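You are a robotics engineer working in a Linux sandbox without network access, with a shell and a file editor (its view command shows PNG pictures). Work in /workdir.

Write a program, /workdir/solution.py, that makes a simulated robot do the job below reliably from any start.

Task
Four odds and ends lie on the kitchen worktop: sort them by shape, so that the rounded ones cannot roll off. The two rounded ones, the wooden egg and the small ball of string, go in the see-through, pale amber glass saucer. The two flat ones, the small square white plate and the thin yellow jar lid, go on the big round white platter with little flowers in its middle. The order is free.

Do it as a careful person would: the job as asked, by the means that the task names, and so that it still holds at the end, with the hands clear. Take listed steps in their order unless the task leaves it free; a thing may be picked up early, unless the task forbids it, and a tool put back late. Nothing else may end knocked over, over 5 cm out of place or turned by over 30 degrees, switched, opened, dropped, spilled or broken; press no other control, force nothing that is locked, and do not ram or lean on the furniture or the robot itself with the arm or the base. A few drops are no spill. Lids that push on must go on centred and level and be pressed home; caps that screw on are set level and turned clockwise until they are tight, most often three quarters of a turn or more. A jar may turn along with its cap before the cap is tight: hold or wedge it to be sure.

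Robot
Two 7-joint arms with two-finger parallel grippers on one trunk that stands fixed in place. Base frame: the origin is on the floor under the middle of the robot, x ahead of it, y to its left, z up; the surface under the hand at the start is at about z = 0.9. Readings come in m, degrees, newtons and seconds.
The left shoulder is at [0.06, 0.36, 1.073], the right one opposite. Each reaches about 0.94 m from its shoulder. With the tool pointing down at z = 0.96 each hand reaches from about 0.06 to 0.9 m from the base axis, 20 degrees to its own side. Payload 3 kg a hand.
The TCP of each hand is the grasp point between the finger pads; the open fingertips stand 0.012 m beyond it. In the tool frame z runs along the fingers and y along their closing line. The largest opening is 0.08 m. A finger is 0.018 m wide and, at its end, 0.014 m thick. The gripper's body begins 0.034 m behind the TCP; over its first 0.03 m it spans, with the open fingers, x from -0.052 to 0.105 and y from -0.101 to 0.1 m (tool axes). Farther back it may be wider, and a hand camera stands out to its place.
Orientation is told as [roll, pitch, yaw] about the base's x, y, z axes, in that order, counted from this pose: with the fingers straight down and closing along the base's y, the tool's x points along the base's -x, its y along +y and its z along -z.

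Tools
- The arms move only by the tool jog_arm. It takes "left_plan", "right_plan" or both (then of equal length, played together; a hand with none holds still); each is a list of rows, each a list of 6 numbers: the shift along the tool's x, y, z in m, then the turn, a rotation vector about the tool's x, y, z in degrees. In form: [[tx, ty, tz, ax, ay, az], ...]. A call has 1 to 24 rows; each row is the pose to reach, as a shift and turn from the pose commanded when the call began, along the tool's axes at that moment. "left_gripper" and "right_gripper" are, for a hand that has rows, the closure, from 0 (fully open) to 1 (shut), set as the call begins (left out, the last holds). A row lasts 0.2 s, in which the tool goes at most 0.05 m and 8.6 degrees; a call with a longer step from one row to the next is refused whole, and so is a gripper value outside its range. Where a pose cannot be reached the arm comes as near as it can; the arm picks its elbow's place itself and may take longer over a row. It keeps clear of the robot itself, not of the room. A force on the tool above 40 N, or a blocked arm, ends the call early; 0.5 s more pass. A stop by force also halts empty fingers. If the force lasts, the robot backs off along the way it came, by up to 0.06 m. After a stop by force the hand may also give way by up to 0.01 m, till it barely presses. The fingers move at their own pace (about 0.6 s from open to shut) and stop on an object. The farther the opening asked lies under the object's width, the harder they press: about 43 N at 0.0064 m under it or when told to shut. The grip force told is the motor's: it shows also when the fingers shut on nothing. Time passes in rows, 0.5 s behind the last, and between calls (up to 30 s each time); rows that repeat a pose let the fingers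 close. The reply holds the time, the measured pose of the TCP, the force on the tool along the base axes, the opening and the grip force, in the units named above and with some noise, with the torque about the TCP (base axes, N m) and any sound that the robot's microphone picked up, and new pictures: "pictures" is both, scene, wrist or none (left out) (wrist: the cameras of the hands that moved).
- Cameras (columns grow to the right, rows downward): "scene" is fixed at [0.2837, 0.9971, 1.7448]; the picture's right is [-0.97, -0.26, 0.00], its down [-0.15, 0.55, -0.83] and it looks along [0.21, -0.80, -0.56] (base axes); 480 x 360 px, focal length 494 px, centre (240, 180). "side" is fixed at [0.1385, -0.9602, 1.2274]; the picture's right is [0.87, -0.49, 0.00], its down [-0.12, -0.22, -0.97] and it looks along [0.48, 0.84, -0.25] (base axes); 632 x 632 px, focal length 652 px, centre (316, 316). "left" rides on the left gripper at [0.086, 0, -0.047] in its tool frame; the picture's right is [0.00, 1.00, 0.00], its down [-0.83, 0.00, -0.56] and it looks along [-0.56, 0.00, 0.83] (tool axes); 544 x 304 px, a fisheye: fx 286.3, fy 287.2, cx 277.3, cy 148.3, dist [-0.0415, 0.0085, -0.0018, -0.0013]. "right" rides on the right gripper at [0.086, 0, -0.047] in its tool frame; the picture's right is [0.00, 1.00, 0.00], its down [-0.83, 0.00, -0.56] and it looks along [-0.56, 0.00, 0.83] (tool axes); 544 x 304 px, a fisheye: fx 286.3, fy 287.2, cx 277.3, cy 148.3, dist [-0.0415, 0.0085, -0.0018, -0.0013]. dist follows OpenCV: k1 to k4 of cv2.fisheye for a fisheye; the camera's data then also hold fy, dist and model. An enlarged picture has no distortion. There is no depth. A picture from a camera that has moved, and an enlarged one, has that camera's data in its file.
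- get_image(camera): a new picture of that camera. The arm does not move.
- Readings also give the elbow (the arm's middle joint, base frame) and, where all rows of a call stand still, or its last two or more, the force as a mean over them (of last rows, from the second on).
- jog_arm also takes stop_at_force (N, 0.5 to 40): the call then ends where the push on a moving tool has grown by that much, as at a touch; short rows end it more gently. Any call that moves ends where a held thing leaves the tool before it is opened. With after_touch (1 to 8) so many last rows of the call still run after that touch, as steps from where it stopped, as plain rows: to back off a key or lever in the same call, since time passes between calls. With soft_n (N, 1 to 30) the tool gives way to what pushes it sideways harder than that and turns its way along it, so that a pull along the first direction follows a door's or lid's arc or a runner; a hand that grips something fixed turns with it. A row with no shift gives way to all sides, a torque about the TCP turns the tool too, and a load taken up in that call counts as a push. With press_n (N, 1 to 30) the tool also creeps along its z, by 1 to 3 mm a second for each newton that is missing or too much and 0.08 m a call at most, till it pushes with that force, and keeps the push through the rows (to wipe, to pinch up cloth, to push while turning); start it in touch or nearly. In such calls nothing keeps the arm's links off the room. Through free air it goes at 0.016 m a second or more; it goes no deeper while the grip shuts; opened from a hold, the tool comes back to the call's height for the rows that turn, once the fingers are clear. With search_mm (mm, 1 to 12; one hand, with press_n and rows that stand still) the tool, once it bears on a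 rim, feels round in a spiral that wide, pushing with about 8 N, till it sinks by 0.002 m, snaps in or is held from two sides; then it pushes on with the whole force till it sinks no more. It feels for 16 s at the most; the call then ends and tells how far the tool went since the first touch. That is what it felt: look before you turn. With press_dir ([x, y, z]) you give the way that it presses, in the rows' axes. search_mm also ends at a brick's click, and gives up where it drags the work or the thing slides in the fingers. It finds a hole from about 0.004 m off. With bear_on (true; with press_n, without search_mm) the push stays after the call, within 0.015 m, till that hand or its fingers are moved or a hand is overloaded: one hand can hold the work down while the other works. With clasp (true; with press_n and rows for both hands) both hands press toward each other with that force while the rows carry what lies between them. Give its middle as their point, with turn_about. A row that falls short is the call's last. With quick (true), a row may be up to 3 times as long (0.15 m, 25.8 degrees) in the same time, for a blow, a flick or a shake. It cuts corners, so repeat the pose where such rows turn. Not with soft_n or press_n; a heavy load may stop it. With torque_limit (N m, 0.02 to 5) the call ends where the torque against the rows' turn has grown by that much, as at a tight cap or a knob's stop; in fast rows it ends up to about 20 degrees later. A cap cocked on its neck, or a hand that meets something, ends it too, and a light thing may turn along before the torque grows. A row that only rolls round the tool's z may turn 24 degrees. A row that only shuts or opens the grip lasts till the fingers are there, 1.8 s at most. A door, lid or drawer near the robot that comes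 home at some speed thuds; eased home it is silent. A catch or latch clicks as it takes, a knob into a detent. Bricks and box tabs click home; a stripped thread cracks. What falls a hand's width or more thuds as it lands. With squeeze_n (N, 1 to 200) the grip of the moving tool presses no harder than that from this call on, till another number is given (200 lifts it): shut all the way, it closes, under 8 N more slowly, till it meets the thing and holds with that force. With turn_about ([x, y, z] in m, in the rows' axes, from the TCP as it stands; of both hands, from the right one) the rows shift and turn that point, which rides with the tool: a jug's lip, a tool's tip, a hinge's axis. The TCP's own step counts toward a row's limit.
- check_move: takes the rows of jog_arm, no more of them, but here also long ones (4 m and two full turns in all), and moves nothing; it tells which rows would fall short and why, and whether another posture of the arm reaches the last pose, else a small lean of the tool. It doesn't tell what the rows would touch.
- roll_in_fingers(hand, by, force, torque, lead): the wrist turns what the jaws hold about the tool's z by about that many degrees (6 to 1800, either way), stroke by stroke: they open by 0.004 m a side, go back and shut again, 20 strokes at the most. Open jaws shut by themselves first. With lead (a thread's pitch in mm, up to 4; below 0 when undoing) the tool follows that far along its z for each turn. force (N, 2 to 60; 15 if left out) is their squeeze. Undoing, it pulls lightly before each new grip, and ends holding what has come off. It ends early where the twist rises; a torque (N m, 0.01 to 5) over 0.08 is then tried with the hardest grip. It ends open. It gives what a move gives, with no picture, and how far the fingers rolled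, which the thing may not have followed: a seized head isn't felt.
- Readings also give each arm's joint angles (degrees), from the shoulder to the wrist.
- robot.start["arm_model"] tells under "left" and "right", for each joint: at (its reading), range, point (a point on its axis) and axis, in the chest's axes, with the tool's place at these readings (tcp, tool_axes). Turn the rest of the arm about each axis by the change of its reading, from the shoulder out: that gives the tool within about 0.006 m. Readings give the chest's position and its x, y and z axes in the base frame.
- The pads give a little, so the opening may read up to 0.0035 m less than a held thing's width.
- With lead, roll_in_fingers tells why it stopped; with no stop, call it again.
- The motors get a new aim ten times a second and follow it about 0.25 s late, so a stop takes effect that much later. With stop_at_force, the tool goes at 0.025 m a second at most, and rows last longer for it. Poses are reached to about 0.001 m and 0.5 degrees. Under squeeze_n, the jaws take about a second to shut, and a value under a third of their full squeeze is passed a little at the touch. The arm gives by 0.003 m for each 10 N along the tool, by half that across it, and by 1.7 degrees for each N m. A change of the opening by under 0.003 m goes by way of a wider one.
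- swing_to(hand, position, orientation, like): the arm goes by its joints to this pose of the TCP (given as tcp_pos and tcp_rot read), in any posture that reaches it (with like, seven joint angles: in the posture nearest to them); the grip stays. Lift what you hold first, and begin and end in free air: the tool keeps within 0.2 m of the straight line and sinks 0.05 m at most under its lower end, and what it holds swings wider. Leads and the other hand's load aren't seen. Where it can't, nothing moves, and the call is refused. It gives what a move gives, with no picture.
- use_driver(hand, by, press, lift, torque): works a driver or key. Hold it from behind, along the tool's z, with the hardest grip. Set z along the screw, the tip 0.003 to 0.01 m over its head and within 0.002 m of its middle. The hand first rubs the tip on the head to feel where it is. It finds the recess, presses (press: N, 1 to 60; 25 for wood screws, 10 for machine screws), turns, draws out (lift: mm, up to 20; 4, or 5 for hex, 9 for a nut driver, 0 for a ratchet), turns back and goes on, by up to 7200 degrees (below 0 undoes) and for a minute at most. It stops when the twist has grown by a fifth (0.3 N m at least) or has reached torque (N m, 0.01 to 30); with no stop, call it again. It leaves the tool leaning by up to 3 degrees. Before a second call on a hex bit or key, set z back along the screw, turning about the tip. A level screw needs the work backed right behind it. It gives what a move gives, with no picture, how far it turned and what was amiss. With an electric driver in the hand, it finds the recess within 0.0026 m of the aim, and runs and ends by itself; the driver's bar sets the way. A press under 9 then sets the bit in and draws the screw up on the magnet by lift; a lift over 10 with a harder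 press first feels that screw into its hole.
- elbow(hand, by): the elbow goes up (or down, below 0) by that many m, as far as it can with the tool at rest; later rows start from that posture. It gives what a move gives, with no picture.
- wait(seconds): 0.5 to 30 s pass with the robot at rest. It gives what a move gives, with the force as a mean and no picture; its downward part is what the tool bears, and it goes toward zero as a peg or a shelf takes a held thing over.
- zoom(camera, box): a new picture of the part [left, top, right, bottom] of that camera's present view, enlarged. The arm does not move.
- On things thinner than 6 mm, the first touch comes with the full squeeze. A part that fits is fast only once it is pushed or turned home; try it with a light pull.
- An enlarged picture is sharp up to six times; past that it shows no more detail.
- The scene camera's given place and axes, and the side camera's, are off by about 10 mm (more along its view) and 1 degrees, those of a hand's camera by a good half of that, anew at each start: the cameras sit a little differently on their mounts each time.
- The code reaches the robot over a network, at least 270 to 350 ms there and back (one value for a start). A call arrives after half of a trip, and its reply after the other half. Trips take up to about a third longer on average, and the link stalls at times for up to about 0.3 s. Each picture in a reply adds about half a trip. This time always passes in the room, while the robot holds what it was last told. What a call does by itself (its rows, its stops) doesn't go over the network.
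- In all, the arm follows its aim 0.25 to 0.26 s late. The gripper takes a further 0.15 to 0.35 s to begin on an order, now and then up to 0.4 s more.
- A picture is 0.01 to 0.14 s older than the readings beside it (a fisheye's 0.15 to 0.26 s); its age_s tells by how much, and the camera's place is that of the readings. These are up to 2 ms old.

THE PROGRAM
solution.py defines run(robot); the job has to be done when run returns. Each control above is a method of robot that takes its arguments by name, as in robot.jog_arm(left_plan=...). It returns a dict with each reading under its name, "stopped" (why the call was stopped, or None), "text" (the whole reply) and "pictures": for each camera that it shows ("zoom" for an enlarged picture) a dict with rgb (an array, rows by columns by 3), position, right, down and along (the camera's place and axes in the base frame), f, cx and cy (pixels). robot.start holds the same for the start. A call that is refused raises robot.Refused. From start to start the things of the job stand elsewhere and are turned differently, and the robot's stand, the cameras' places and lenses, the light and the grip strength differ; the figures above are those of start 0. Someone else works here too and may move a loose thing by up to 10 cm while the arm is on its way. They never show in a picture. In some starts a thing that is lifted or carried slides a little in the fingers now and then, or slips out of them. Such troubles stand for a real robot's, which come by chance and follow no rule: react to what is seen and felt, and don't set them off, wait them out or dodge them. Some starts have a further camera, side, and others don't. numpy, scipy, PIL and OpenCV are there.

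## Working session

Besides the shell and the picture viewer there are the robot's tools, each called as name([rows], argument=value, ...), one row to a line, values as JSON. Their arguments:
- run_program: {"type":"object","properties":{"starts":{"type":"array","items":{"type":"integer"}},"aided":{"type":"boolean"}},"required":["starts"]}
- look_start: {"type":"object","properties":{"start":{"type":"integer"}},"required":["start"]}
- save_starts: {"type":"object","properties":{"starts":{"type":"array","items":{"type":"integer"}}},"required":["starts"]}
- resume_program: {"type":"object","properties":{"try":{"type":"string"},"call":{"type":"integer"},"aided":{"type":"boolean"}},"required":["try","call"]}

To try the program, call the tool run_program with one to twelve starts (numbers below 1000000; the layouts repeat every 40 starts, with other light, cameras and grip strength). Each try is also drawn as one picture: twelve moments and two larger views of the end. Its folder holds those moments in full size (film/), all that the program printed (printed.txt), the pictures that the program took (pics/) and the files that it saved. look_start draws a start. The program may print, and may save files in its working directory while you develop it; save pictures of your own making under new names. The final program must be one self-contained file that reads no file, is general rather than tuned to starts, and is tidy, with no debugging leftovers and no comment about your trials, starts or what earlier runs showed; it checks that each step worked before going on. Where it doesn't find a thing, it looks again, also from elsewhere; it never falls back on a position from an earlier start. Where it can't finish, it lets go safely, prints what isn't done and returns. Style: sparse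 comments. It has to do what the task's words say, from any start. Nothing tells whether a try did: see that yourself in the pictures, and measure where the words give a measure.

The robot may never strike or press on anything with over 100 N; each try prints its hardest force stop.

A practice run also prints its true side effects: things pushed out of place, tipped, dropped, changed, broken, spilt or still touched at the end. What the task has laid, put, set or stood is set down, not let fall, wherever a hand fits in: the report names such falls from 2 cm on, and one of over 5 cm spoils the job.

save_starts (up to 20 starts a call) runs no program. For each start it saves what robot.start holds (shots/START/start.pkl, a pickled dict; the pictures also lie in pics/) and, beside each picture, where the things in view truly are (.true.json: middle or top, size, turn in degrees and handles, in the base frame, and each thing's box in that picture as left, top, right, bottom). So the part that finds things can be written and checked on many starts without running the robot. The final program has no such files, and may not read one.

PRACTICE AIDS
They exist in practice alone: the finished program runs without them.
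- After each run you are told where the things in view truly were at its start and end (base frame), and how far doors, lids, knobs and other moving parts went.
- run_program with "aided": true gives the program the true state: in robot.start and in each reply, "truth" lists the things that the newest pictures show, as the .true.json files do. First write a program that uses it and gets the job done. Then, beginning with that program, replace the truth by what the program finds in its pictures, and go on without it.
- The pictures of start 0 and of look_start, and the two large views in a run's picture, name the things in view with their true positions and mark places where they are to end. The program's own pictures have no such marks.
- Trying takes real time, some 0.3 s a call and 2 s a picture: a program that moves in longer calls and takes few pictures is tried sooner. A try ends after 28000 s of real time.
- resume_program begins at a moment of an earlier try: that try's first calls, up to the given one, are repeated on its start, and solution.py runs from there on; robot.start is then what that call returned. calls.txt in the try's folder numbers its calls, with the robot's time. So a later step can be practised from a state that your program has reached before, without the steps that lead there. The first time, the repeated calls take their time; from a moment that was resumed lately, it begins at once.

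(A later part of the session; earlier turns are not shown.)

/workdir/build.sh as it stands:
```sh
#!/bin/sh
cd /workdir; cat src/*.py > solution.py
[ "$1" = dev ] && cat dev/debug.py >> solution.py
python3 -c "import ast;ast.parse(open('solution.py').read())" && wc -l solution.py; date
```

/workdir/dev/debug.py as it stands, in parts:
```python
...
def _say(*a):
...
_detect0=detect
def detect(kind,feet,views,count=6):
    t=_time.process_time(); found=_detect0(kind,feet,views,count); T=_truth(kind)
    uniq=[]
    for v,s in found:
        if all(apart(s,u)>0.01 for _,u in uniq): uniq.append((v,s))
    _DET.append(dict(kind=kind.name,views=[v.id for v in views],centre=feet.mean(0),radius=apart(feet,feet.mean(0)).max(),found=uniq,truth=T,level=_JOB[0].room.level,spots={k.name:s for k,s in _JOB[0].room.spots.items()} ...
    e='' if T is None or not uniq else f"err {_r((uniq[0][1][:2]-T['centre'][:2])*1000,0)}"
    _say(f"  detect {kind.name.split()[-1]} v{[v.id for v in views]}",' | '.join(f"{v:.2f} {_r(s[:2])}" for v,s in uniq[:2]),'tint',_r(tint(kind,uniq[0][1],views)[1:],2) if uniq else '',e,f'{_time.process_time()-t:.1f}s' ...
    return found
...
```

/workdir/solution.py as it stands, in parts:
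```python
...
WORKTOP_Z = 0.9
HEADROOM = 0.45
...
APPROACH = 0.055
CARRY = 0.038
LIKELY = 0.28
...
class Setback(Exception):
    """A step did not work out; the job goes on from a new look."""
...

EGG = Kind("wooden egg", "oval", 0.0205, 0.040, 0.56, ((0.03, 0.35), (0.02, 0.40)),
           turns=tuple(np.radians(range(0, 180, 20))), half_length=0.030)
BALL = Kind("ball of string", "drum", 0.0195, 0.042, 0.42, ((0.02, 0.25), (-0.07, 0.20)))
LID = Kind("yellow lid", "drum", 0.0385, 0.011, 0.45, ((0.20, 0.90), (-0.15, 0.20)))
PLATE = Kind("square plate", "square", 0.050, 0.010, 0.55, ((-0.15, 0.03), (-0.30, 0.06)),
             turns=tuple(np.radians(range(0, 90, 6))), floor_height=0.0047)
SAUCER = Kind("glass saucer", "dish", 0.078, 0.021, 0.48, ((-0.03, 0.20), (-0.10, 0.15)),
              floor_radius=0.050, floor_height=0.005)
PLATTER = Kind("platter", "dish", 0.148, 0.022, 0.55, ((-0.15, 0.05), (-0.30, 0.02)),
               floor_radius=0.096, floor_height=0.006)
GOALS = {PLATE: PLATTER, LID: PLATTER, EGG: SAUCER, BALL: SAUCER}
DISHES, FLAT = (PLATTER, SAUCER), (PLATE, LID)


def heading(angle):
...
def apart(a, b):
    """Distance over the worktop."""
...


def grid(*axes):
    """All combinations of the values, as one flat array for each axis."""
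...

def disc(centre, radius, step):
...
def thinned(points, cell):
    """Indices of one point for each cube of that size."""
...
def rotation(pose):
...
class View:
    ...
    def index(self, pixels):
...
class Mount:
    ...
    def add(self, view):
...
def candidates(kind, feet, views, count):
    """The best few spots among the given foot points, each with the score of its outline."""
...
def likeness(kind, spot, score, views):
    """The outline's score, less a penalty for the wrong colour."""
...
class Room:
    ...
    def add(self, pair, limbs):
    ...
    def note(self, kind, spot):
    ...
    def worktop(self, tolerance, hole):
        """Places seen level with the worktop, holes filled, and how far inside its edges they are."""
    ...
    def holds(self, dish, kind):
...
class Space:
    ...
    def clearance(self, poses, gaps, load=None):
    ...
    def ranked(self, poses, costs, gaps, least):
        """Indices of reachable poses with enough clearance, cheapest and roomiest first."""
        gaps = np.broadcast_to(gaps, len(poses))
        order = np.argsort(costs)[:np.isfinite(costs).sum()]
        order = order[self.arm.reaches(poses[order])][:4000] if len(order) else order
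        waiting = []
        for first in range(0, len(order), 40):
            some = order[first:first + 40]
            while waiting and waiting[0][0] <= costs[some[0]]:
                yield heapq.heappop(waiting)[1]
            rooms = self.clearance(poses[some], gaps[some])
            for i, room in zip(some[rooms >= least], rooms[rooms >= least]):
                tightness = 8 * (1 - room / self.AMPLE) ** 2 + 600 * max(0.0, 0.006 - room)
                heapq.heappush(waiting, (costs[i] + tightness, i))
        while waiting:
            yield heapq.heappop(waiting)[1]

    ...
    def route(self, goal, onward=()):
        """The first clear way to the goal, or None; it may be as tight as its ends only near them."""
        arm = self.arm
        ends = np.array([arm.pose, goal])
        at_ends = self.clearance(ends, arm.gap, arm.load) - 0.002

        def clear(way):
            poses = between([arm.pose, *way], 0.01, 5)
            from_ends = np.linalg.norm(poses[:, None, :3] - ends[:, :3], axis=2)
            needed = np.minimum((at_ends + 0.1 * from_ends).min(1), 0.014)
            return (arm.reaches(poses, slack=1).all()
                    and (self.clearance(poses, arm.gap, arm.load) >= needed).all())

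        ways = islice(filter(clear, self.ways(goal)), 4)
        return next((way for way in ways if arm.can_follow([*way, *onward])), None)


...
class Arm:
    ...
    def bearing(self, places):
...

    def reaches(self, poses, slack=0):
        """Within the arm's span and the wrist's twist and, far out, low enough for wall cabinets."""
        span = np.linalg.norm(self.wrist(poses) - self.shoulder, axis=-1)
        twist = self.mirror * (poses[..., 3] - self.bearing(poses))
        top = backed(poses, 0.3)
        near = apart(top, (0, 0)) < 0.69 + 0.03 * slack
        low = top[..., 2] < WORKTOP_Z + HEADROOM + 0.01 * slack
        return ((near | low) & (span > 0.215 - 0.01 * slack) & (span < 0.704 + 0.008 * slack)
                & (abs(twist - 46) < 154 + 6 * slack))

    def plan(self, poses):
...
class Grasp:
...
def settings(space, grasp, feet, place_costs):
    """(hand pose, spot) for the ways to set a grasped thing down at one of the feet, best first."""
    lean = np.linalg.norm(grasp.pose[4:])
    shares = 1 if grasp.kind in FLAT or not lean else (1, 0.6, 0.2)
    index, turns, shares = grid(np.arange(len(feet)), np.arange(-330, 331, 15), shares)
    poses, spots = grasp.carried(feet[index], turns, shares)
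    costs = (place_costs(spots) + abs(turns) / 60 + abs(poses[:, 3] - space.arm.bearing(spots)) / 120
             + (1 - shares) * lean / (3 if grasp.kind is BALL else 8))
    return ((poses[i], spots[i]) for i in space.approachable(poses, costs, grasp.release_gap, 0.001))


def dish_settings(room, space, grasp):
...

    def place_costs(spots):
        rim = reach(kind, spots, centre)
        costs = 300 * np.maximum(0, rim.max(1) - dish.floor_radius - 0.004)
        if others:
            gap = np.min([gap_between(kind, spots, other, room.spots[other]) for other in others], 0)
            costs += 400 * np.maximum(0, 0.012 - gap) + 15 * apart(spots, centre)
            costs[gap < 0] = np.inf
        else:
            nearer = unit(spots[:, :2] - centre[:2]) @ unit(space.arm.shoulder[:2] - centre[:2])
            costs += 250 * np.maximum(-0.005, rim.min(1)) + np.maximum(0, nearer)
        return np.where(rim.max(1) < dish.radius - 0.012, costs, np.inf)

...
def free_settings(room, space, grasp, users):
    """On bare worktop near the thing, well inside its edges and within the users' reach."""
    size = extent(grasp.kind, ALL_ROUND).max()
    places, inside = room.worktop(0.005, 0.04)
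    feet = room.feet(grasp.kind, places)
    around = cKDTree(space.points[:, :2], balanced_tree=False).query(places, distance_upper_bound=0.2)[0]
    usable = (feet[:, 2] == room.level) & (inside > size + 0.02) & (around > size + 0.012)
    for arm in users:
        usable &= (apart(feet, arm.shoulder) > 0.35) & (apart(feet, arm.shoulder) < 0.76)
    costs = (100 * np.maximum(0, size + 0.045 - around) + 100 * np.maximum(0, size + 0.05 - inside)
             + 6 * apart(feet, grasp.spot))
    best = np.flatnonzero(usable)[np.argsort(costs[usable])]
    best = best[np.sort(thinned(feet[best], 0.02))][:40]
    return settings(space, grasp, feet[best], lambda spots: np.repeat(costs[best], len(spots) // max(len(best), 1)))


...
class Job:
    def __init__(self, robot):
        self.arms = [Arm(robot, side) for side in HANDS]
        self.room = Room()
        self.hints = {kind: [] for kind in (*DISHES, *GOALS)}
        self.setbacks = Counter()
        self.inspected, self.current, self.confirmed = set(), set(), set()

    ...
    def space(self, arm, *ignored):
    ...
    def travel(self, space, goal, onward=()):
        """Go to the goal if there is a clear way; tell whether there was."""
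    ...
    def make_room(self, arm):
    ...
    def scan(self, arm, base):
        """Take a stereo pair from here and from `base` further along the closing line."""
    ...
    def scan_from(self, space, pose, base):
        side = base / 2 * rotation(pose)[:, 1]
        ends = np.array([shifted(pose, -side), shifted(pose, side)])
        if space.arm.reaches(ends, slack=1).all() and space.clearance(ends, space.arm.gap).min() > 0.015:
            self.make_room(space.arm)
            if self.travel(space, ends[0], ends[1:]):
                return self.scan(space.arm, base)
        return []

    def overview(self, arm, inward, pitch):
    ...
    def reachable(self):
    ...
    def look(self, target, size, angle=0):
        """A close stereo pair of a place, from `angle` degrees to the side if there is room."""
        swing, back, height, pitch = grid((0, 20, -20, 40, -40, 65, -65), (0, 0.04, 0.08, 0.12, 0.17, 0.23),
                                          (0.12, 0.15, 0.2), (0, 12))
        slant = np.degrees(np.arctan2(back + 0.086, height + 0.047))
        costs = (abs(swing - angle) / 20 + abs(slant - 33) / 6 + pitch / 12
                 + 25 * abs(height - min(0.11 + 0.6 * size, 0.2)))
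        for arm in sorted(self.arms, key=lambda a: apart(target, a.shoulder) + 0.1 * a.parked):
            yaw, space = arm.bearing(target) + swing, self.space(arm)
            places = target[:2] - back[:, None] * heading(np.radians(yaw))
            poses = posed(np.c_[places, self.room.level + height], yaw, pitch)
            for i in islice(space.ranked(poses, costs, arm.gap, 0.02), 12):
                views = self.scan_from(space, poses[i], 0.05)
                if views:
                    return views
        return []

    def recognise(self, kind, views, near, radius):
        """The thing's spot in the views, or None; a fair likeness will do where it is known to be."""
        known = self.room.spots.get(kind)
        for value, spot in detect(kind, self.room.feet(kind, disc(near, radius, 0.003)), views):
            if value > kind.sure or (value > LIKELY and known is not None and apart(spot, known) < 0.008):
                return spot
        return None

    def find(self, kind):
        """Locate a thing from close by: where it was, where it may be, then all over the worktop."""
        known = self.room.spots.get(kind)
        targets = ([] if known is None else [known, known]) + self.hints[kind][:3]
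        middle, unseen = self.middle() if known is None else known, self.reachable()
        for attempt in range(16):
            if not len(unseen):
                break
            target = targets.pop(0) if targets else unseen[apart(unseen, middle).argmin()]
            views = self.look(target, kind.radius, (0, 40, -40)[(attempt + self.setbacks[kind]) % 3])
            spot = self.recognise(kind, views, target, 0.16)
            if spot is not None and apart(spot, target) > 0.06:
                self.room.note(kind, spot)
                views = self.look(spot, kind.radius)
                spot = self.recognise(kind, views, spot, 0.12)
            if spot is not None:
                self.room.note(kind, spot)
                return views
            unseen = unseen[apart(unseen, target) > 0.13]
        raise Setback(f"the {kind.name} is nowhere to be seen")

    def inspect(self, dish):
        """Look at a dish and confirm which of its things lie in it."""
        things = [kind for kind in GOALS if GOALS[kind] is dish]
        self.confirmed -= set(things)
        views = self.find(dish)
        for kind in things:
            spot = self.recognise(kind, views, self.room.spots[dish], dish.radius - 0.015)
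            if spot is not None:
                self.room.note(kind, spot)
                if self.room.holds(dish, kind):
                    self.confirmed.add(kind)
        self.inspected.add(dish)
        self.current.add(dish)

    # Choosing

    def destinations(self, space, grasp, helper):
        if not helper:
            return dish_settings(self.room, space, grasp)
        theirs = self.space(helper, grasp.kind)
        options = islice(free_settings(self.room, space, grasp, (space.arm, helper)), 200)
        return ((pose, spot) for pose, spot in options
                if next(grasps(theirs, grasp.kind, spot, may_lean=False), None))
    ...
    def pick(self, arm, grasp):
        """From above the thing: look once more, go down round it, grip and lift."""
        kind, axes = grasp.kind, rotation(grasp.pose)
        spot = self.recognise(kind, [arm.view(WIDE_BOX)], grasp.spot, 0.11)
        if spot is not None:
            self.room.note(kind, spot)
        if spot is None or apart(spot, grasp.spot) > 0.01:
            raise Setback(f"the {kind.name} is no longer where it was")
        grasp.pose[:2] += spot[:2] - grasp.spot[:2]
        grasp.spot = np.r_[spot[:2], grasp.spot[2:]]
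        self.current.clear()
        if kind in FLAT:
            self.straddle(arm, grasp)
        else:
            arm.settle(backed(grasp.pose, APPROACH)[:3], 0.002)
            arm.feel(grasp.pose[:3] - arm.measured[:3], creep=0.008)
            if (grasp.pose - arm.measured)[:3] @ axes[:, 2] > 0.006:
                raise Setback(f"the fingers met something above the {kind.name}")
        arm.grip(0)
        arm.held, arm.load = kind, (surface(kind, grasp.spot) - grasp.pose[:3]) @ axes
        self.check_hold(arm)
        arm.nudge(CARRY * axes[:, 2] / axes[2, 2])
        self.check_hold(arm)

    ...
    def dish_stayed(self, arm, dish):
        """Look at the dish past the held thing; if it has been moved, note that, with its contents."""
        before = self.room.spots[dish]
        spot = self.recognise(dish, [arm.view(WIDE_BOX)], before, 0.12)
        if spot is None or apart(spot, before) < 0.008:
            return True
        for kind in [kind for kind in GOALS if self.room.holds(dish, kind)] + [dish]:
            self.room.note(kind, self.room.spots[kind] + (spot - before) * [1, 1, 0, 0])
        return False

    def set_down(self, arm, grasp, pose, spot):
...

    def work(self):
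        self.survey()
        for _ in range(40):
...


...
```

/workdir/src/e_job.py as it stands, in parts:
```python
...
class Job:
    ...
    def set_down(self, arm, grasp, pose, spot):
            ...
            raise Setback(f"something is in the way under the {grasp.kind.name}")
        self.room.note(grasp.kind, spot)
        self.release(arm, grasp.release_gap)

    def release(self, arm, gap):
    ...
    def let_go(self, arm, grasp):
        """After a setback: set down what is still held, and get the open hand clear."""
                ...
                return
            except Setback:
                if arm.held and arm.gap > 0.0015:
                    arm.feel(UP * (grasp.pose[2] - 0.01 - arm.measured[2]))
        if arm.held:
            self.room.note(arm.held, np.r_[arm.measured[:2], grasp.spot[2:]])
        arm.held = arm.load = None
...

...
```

View /workdir/view/a1.png

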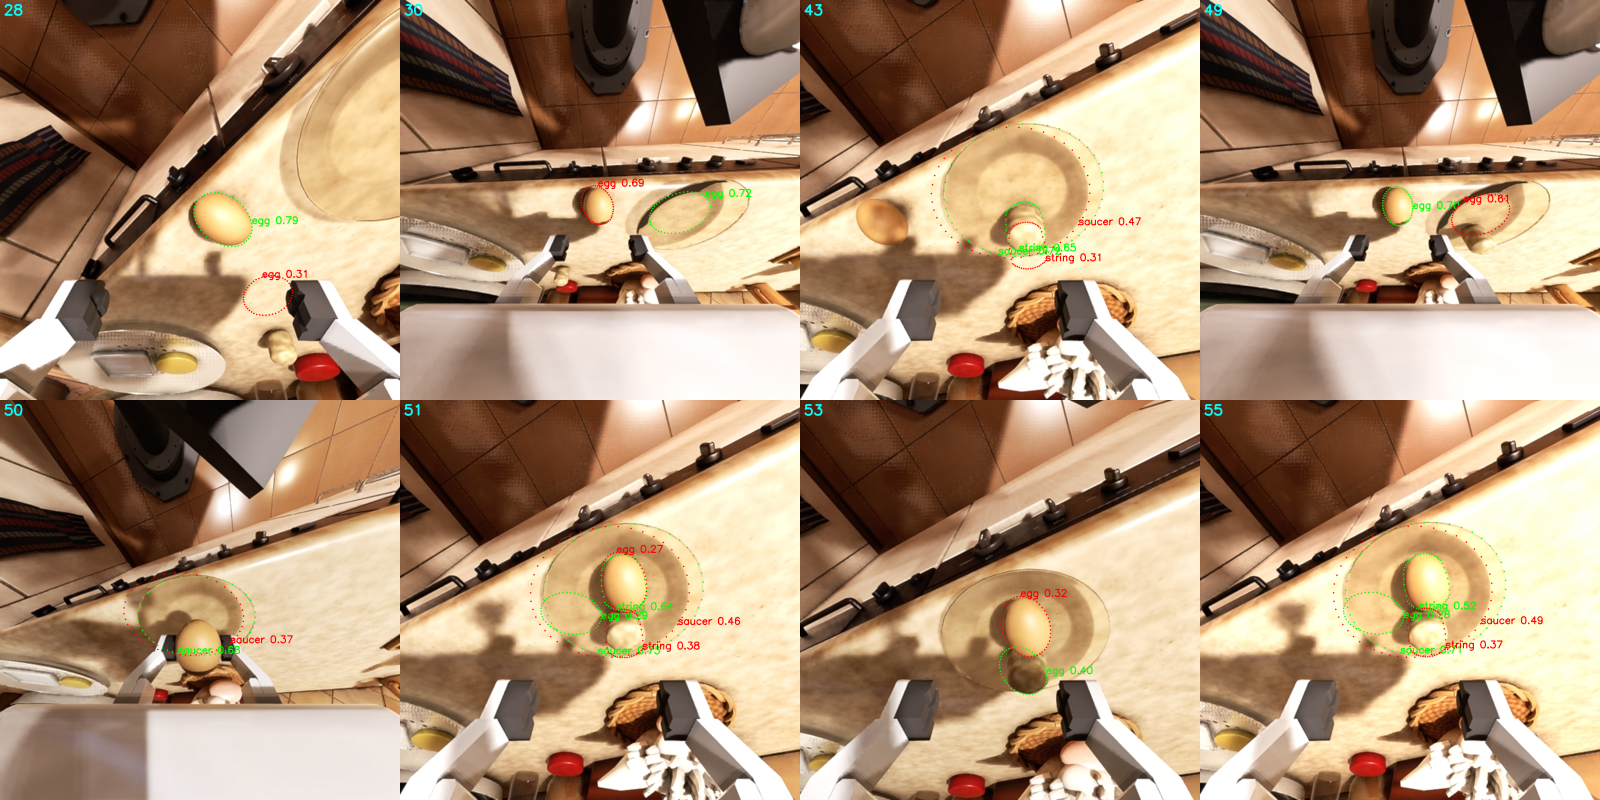

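```bash
cd /workdir && rm -rf src_v2 && cp -r src src_v2 && python3 - <<'EOF'
import re
def sub(path, old, new, n=1):
    s=open(path).read()
    assert s.count(old)>=1, (path, old)
    assert n==0 or s.count(old)==n, (path, old, s.count(old))
    open(path,'w').write(s.replace(old,new))
A,B,C,D,E=[f'src/{n}.py' for n in ('a_head','b_see','c_room','d_arm','e_job')]
sub(A,"CARRY = 0.038","CARRY = 0.046")
sub(A,"((0.03, 0.35), (0.02, 0.40))","((0.03, 0.35), (-0.01, 0.40))")
sub(A,"DISHES, FLAT = (PLATTER, SAUCER), (PLATE, LID)\n","DISHES, FLAT = (PLATTER, SAUCER), (PLATE, LID)\nLOOKALIKES = {EGG: BALL, BALL: EGG}\n")
s=open(B).read()
i=s.index("def detect(")
s=s[:i]+'''def distinct_likeness(kind, spot, score, views):
    """As likeness, but egg and ball must each fit the place better than the other does."""
    value = likeness(kind, spot, score, views)
    if kind in LOOKALIKES and value > 0.2:
        rival, feet = LOOKALIKES[kind], np.insert(disc(spot, 0.009, 0.003), 2, spot[2], 1)
        for fit in candidates(rival, feet, views, 1):
            value -= 3 * max(0.0, likeness(rival, *fit, views) - value)
    return value


def detect(kind, feet, views, count=6, known=None):
    """(likeness, spot) pairs, best first; close to a `known` spot a fair outline is enough."""
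    fits = candidates(kind, feet, views, count)
    if known is not None:
        fits += candidates(kind, feet[apart(feet, known) < 0.015], views, 1)
    found = []
    for spot, score in sorted(fits, key=lambda fit: -fit[1]):
        if all(apart(spot, other) > kind.radius for _, other in found):
            trust = 0.0 if known is None else np.exp(-(apart(spot, known) / 0.03) ** 2)
            value = (trust * (score + kind.sure - LIKELY)
                     + (1 - trust) * distinct_likeness(kind, spot, score, views))
            found.append((value, spot))
    return sorted(found, key=lambda pair: -pair[0])
'''
open(B,'w').write(s)

sub(D,'''    def reaches(self, poses, slack=0):
        """Within the arm's span and the wrist's twist and, far out, low enough for wall cabinets."""
''','''    def leeway(self, poses):
        """Above 0 within the arm's span and twist and, far out, low enough for wall cabinets."""
''')
sub(D,'''        near = apart(top, (0, 0)) < 0.69 + 0.03 * slack
        low = top[..., 2] < WORKTOP_Z + HEADROOM + 0.01 * slack
        return ((near | low) & (span > 0.215 - 0.01 * slack) & (span < 0.704 + 0.008 * slack)
                & (abs(twist - 46) < 154 + 6 * slack))
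''','''        near, low = (0.69 - apart(top, (0, 0))) / 0.03, (WORKTOP_Z + HEADROOM - top[..., 2]) / 0.01
        return np.min([np.maximum(near, low), (span - 0.215) / 0.01, (0.704 - span) / 0.008,
                       (154 - abs(twist - 46)) / 6], 0)
''')
sub(C,"order = order[self.arm.reaches(poses[order])][:4000] if len(order) else order","order = order[self.arm.leeway(poses[order]) > 0][:4000] if len(order) else order")
sub(C,'''        at_ends = self.clearance(ends, arm.gap, arm.load) - 0.002
''','''        at_ends = self.clearance(ends, arm.gap, arm.load) - 0.002
        least_leeway = min(-1.0, arm.leeway(arm.pose) - 0.2)
''')
sub(C,"return (arm.reaches(poses, slack=1).all()","return (arm.leeway(poses).min() > least_leeway")
sub(E,'''        if space.arm.reaches(ends, slack=1).all() and space.clearance(ends, space.arm.gap).min() > 0.015:
            self.make_room(space.arm)
            if self.travel(space, ends[0], ends[1:]):
                return self.scan(space.arm, base)
        return []
''','''        if arm.leeway(ends).min() > -1 and space.clearance(ends, arm.gap).min() > 0.015:
            self.make_room(arm)
            if self.travel(space, ends[0], ends[1:]):
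                return self.scan(arm, base)
        return []
''')
sub(E,"        side = base / 2 * rotation(pose)[:, 1]\n","        arm, side = space.arm, base / 2 * rotation(pose)[:, 1]\n")
sub(E,'''        swing, back, height, pitch = grid((0, 20, -20, 40, -40, 65, -65), (0, 0.04, 0.08, 0.12, 0.17, 0.23),
                                          (0.12, 0.15, 0.2), (0, 12))
''','''        swing, back, height, pitch = grid((0, 20, -20, 40, -40, 65, -65),
                                          (-0.03, 0, 0.04, 0.08, 0.12, 0.17, 0.23),
                                          (0.12, 0.15, 0.2), (0, 12))
''')
sub(E,"abs(slant - 33) / 6 + pitch / 12","abs(slant - max(18, 220 * size)) / 6 + pitch / 12")
s=open(E).read()
i,j=s.index("    def recognise("),s.index("    # Choosing")
s=s[:i]+'''    def recognise(self, kind, views, near, radius):
        """The thing's spot in the views, or None; it cannot be where its lookalike is tracked."""
        tracked = {thing: self.room.spots[thing] for thing in self.tracked}
        taken = tracked.get(LOOKALIKES.get(kind), (np.inf, np.inf))
        places = disc(near, radius, 0.003)
        feet = self.room.feet(kind, places[apart(places, taken) > 0.03])
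        return next((spot for value, spot in detect(kind, feet, views, known=tracked.get(kind))
                     if value > kind.sure and apart(spot, taken) > 0.03), None)

    def track(self, kind, spot):
        """Note where a thing surely is; what lay in a dish has gone along with it."""
        shift = (spot - self.room.spots.get(kind, spot)) * [1, 1, 0, 0]
        if np.linalg.norm(shift) > 0.008:
            for thing in GOALS:
                if GOALS[thing] is kind and self.room.holds(kind, thing):
                    self.room.note(thing, self.room.spots[thing] + shift)
        self.room.note(kind, spot)
        self.tracked.add(kind)

    def find(self, kind):
        """Locate a thing from close by: where it was, where it may be, then all over the worktop."""
        known = self.room.spots.get(kind)
        targets = ([] if known is None else [known, known]) + self.hints[kind][:3]
        middle, unseen = self.middle() if known is None else known, self.reachable()
        for attempt in range(18):
            if not targets and not len(unseen):
                break
            target = targets.pop(0) if targets else unseen[apart(unseen, middle).argmin()]
            angle = (0, 40, -40)[(attempt + self.setbacks[kind]) % 3]
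            views = self.look(target, kind.radius, angle)
            spot = self.recognise(kind, views, target, 0.16)
            if spot is not None and apart(spot, target) < 0.05:
                self.track(kind, spot)
                return views
            if spot is not None:
                targets.insert(0, spot)
            unseen = unseen[apart(unseen, target) > 0.13]
        raise Setback(f"the {kind.name} is nowhere to be seen")

    def inspect(self, dish):
        """Look at a dish and confirm which of its things lie in it."""
        things = [kind for kind in GOALS if GOALS[kind] is dish]
        self.confirmed -= set(things)
        views = self.find(dish)
        for kind in things:
            if self.room.holds(dish, kind):
                spot = self.recognise(kind, views, self.room.spots[dish], dish.radius + 0.06)
                if spot is not None and apart(spot, self.room.spots[kind]) < 0.05:
                    self.track(kind, spot)
                    self.confirm(kind)
        self.current.add(dish)

    def confirm(self, kind):
        if self.room.holds(GOALS[kind], kind):
            self.confirmed.add(kind)

'''+s[j:]
open(E,'w').write(s)
sub(E,"self.inspected, self.current, self.confirmed = set(), set(), set()","self.tracked, self.current, self.confirmed = set(), set(), set()")
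sub(E,'''        if spot is not None:
            self.room.note(kind, spot)
        if spot is None or apart(spot, grasp.spot) > 0.01:
''','''        if spot is None or apart(spot, grasp.spot) > 0.01:
''')
sub(E,'''        """Look at the dish past the held thing; if it has been moved, note that, with its contents."""
''','''        """Look at the dish past the held thing; if it has been moved, note that."""
''')
sub(E,'''        for kind in [kind for kind in GOALS if self.room.holds(dish, kind)] + [dish]:
            self.room.note(kind, self.room.spots[kind] + (spot - before) * [1, 1, 0, 0])
        return False
''','''        self.track(dish, spot)
        return False
''')
sub(E,'''        if self.room.holds(dish, kind):
            self.inspect(dish)
            if kind in self.confirmed:
                return
''','''        self.confirm(kind)
        if kind in self.confirmed:
            return
''')
s=open(E).read()
i=s.index("    def work(self):")
s=s[:i]+'''    def attempt(self, step, *arguments):
        try:
            step(*arguments)
        except Setback as trouble:
            print(f"Setback: {trouble}.")
            return False
        return True

    def next_up(self):
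        """The thing to move or the dish to look at next; after two setbacks others go first."""
        left = [kind for kind, dish in GOALS.items()
                if kind not in self.confirmed and self.setbacks[kind] < 6 and self.setbacks[dish] < 2]
        if left:
            kind = min(left, key=lambda thing: self.setbacks[thing] // 2)
            return kind if GOALS[kind] in self.tracked else GOALS[kind]
        return next((d for d in DISHES if d not in self.current and self.setbacks[d] < 2), None)

    def work(self):
        self.attempt(self.survey)
        for kind in islice(iter(self.next_up, None), 40):
            if not self.attempt(self.inspect if kind in DISHES else self.transfer, kind):
                self.setbacks[kind] += 1
        for arm in self.arms:
            self.attempt(self.park, arm)


def run(robot):
    job = Job(robot)
    job.work()
    for kind, dish in GOALS.items():
        if kind in job.confirmed:
            print(f"Done: the {kind.name} lies in its place, the {dish.name}.")
        else:
            print(f"NOT done: the {kind.name} is not seen in its place, the {dish.name}.")
'''
open(E,'w').write(s)
sub(E,'''    best = best[np.sort(thinned(feet[best], 0.02))][:40]
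    return settings(space, grasp, feet[best], lambda spots: np.repeat(costs[best], len(spots) // max(len(best), 1)))
''','''    best = best[np.sort(thinned(feet[best], 0.02))][:40]
    return settings(space, grasp, feet[best], lambda index, _: costs[best][index])
''')
sub(E,"    def place_costs(spots):\n","    def place_costs(_, spots):\n")
sub(E,'''    costs = (place_costs(spots) + abs(turns) / 60 + abs(poses[:, 3] - space.arm.bearing(spots)) / 120
             + (1 - shares) * lean / (3 if grasp.kind is BALL else 8))
''','''    twists = poses[:, 3] - space.arm.bearing(spots)
    costs = (place_costs(index, spots) + abs(turns) / 60 + abs(twists) / 120
             + (1 - shares) * lean / (3 if grasp.kind is BALL else 8))
''')
G='dev/debug.py'
sub(G,"def detect(kind,feet,views,count=6):\n    t=_time.process_time(); found=_detect0(kind,feet,views,count);","def detect(kind,feet,views,count=6,known=None):\n    t=_time.process_time(); found=_detect0(kind,feet,views,count,known);")
sub(G,"found=uniq,truth=T,","found=uniq,truth=T,known=known,")
sub(G,"""_say(f"  detect {kind.name.split()[-1]} v{[v.id for v in views]}",""","""_say(f"  detect {kind.name.split()[-1]}{'' if known is None else '*'} v{[v.id for v in views]}",""")
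EOF
grep -n "reaches" src/*.py dev/t_plan.py; ./build.sh; awk 'length>100' solution.py | wc -l; cat dev/t_plan.py
```

```text
src/c_room.py:9:    """How far a thing reaches from its middle, at that angle to its length."""
src/c_room.py:17:    """How far a thing at each of the spots reaches from `origin`, in all directions."""
1255 solution.py
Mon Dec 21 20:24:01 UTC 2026
25
import sys; sys.path.insert(0,'/workdir/dev')
from offline import *
r=lambda a,n=3:np.round(a,n).tolist()
verbose='-v' in sys.argv
cloud=[a for a in sys.argv[1:] if a.endswith('.pkl')]
for s in [int(a) for a in sys.argv[1:] if a.isdigit()] or range(40):
    J,T=job(s,*cloud)
    J.room.raised=S.solid(J.room.raised,0.9)
    t0=time.process_time(); out=[]
    for a in J.arms: a.pose=a.home
    todo=list(S.GOALS); fails=0
    while todo and fails<3:
        k=todo[0]
        ok=False
        for arm,g,helper in S.islice(J.plans(k),10):
            arm.pose=arm.home; arm.reading=dict(arm.reading); arm.reading[arm.side+'_finger_gap']=g.gap
            if J.space(arm).route(S.backed(g.pose,S.APPROACH)): ok=True; break
        if not ok:
            out.append(f'NO {k.name}'); todo.append(todo.pop(0)); fails+=1; continue
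        c=J.space(arm,k).clearance(g.pose[None],g.gap)[0]
        ax=S.rotation(g.pose)
        arm.held,arm.load=k,(S.surface(k,g.spot)-g.pose[:3])@ax
        arm.pose=S.shifted(g.pose,S.CARRY*ax[:,2]/ax[2,2])
        sp=J.space(arm); way=None
        for pose,spot in S.islice(J.destinations(sp,g,helper),12):
            way=sp.route(S.shifted(pose,S.UP*(0.9+S.CARRY-spot[2])))
            if way: break
        arm.held=arm.load=None
        if not way:
            out.append(f'NOWAY {k.name}'); todo.append(todo.pop(0)); fails+=1; continue
        c2=sp.clearance(pose[None],g.release_gap)[0]
        hi=max(w[2] for w in way)-arm.pose[2]
        J.room.note(k,spot)
        lean=np.linalg.norm(g.pose[4:])
        out.append(f"{k.name.split()[0][:3]}:{arm.side[0]}{'*' if helper else ''} y{g.pose[3]:.0f} l{lean:.0f} c{c*1000:.0f}/{c2*1000:.0f}"+(f" up{hi*1000:.0f}" if hi>0.005 else '')+(f" l{np.linalg.norm(pose[4:]):.0f}" if abs(np.linalg.norm(pose[4:])-lean)>1 else '')+(f" {r(spot[:2]-(0 if helper else J.room.spots[S.GOALS[k]][:2]))}" if verbose else ''))
        if not helper: todo.pop(0)
    print(s,' | '.join(out),f'{time.process_time()-t0:.1f}s',flush=True)
```

```bash
cd /workdir && python3 - <<'EOF'
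def sub(path, old, new, n=1):
    s=open(path).read()
    assert s.count(old)==n, (path, old, s.count(old))
    open(path,'w').write(s.replace(old,new))
E='src/e_job.py'
sub(E,'''        except Setback:
            self.let_go(arm, grasp)
            raise
''','''        except Setback:
            self.tracked.discard(kind)
            self.let_go(arm, grasp)
            raise
''')
sub(E,"        self.room.note(grasp.kind, spot)\n        self.release(","        self.track(grasp.kind, spot)\n        self.release(")
sub(E,"self.setbacks[dish] < 2]","self.setbacks[dish] < 3]")
sub(E,"self.setbacks[d] < 2)","self.setbacks[d] < 3)")
EOF
nproc; (python3 dev/t_plan.py 1 10 24 32 & python3 dev/t_plan.py 11 22 35 8 & python3 dev/t_plan.py 0 2 6 16 37; wait); ./build.sh dev
```

```text
2
1 squ:l y-45 l0 c25/25 | yel:l y47 l0 c25/15 | woo:l y-44 l0 c25/10 | bal:l y-2 l0 c23/7 up20 3.4s
11 squ:r y90 l0 c25/25 | yel:l* y-18 l0 c25/25 | yel:r y38 l0 c25/13 | woo:r y191 l36 c8/6 | bal:r y30 l30 c12/10 6.5s
0 squ:r y0 l0 c25/25 | yel:l* y-7 l0 c25/25 | yel:r y44 l0 c25/16 | woo:r y86 l0 c25/6 | bal:r y190 l31 c10/6 6.7s
10 squ:r y0 l0 c25/25 | yel:l* y-7 l0 c25/25 | yel:r y44 l0 c25/16 | woo:r y95 l0 c25/9 | bal:r y-23 l34 c6/14 up20 6.4s
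22 squ:r y0 l0 c25/25 | yel:r y22 l0 c25/16 | woo:r y194 l30 c9/9 up20 | bal:r y11 l0 c25/7 5.3s
2 squ:r y15 l0 c25/25 | yel:l* y-7 l0 c25/25 | yel:r y44 l0 c25/16 | woo:r y45 l0 c25/10 | bal:r y-19 l24 c10/7 5.5s
24 squ:l y17 l0 c25/25 up20 | yel:l y64 l0 c25/14 up20 | woo:l y2 l6 c19/10 | bal:l y4 l0 c25/9 up20 4.3s
6 squ:r y90 l0 c25/25 | yel:r y44 l0 c25/16 | woo:r y-27 l0 c15/9 | bal:r y-37 l24 c8/8 3.8s
35 squ:r y90 l0 c25/25 | yel:l* y-7 l0 c25/25 | yel:r y38 l0 c25/13 | woo:r y188 l30 c16/11 | bal:r y9 l18 c25/7 6.2s
32 squ:r y4 l0 c25/25 | yel:l* y-5 l0 c25/25 | yel:r y23 l0 c25/13 | woo:r y-30 l0 c19/10 | bal:r y58 l34 c9/14 5.3s
16 squ:r y90 l0 c25/25 | yel:l* y-9 l0 c25/25 | yel:r y44 l0 c25/16 | woo:r y71 l0 c25/9 | bal:r y-12 l25 c7/9 6.2s
8 squ:r y90 l0 c25/25 | yel:l* y-49 l0 c25/25 | yel:r y44 l0 c25/16 | woo:r y66 l8 c19/7 | bal:r y-36 l24 c14/9 6.2s
37 squ:l y-45 l0 c25/25 | yel:l y70 l0 c24/14 up20 | woo:l y80 l0 c14/8 up20 | bal:l y54 l0 c25/7 3.7s
1338 solution.py
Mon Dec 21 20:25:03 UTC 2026
```

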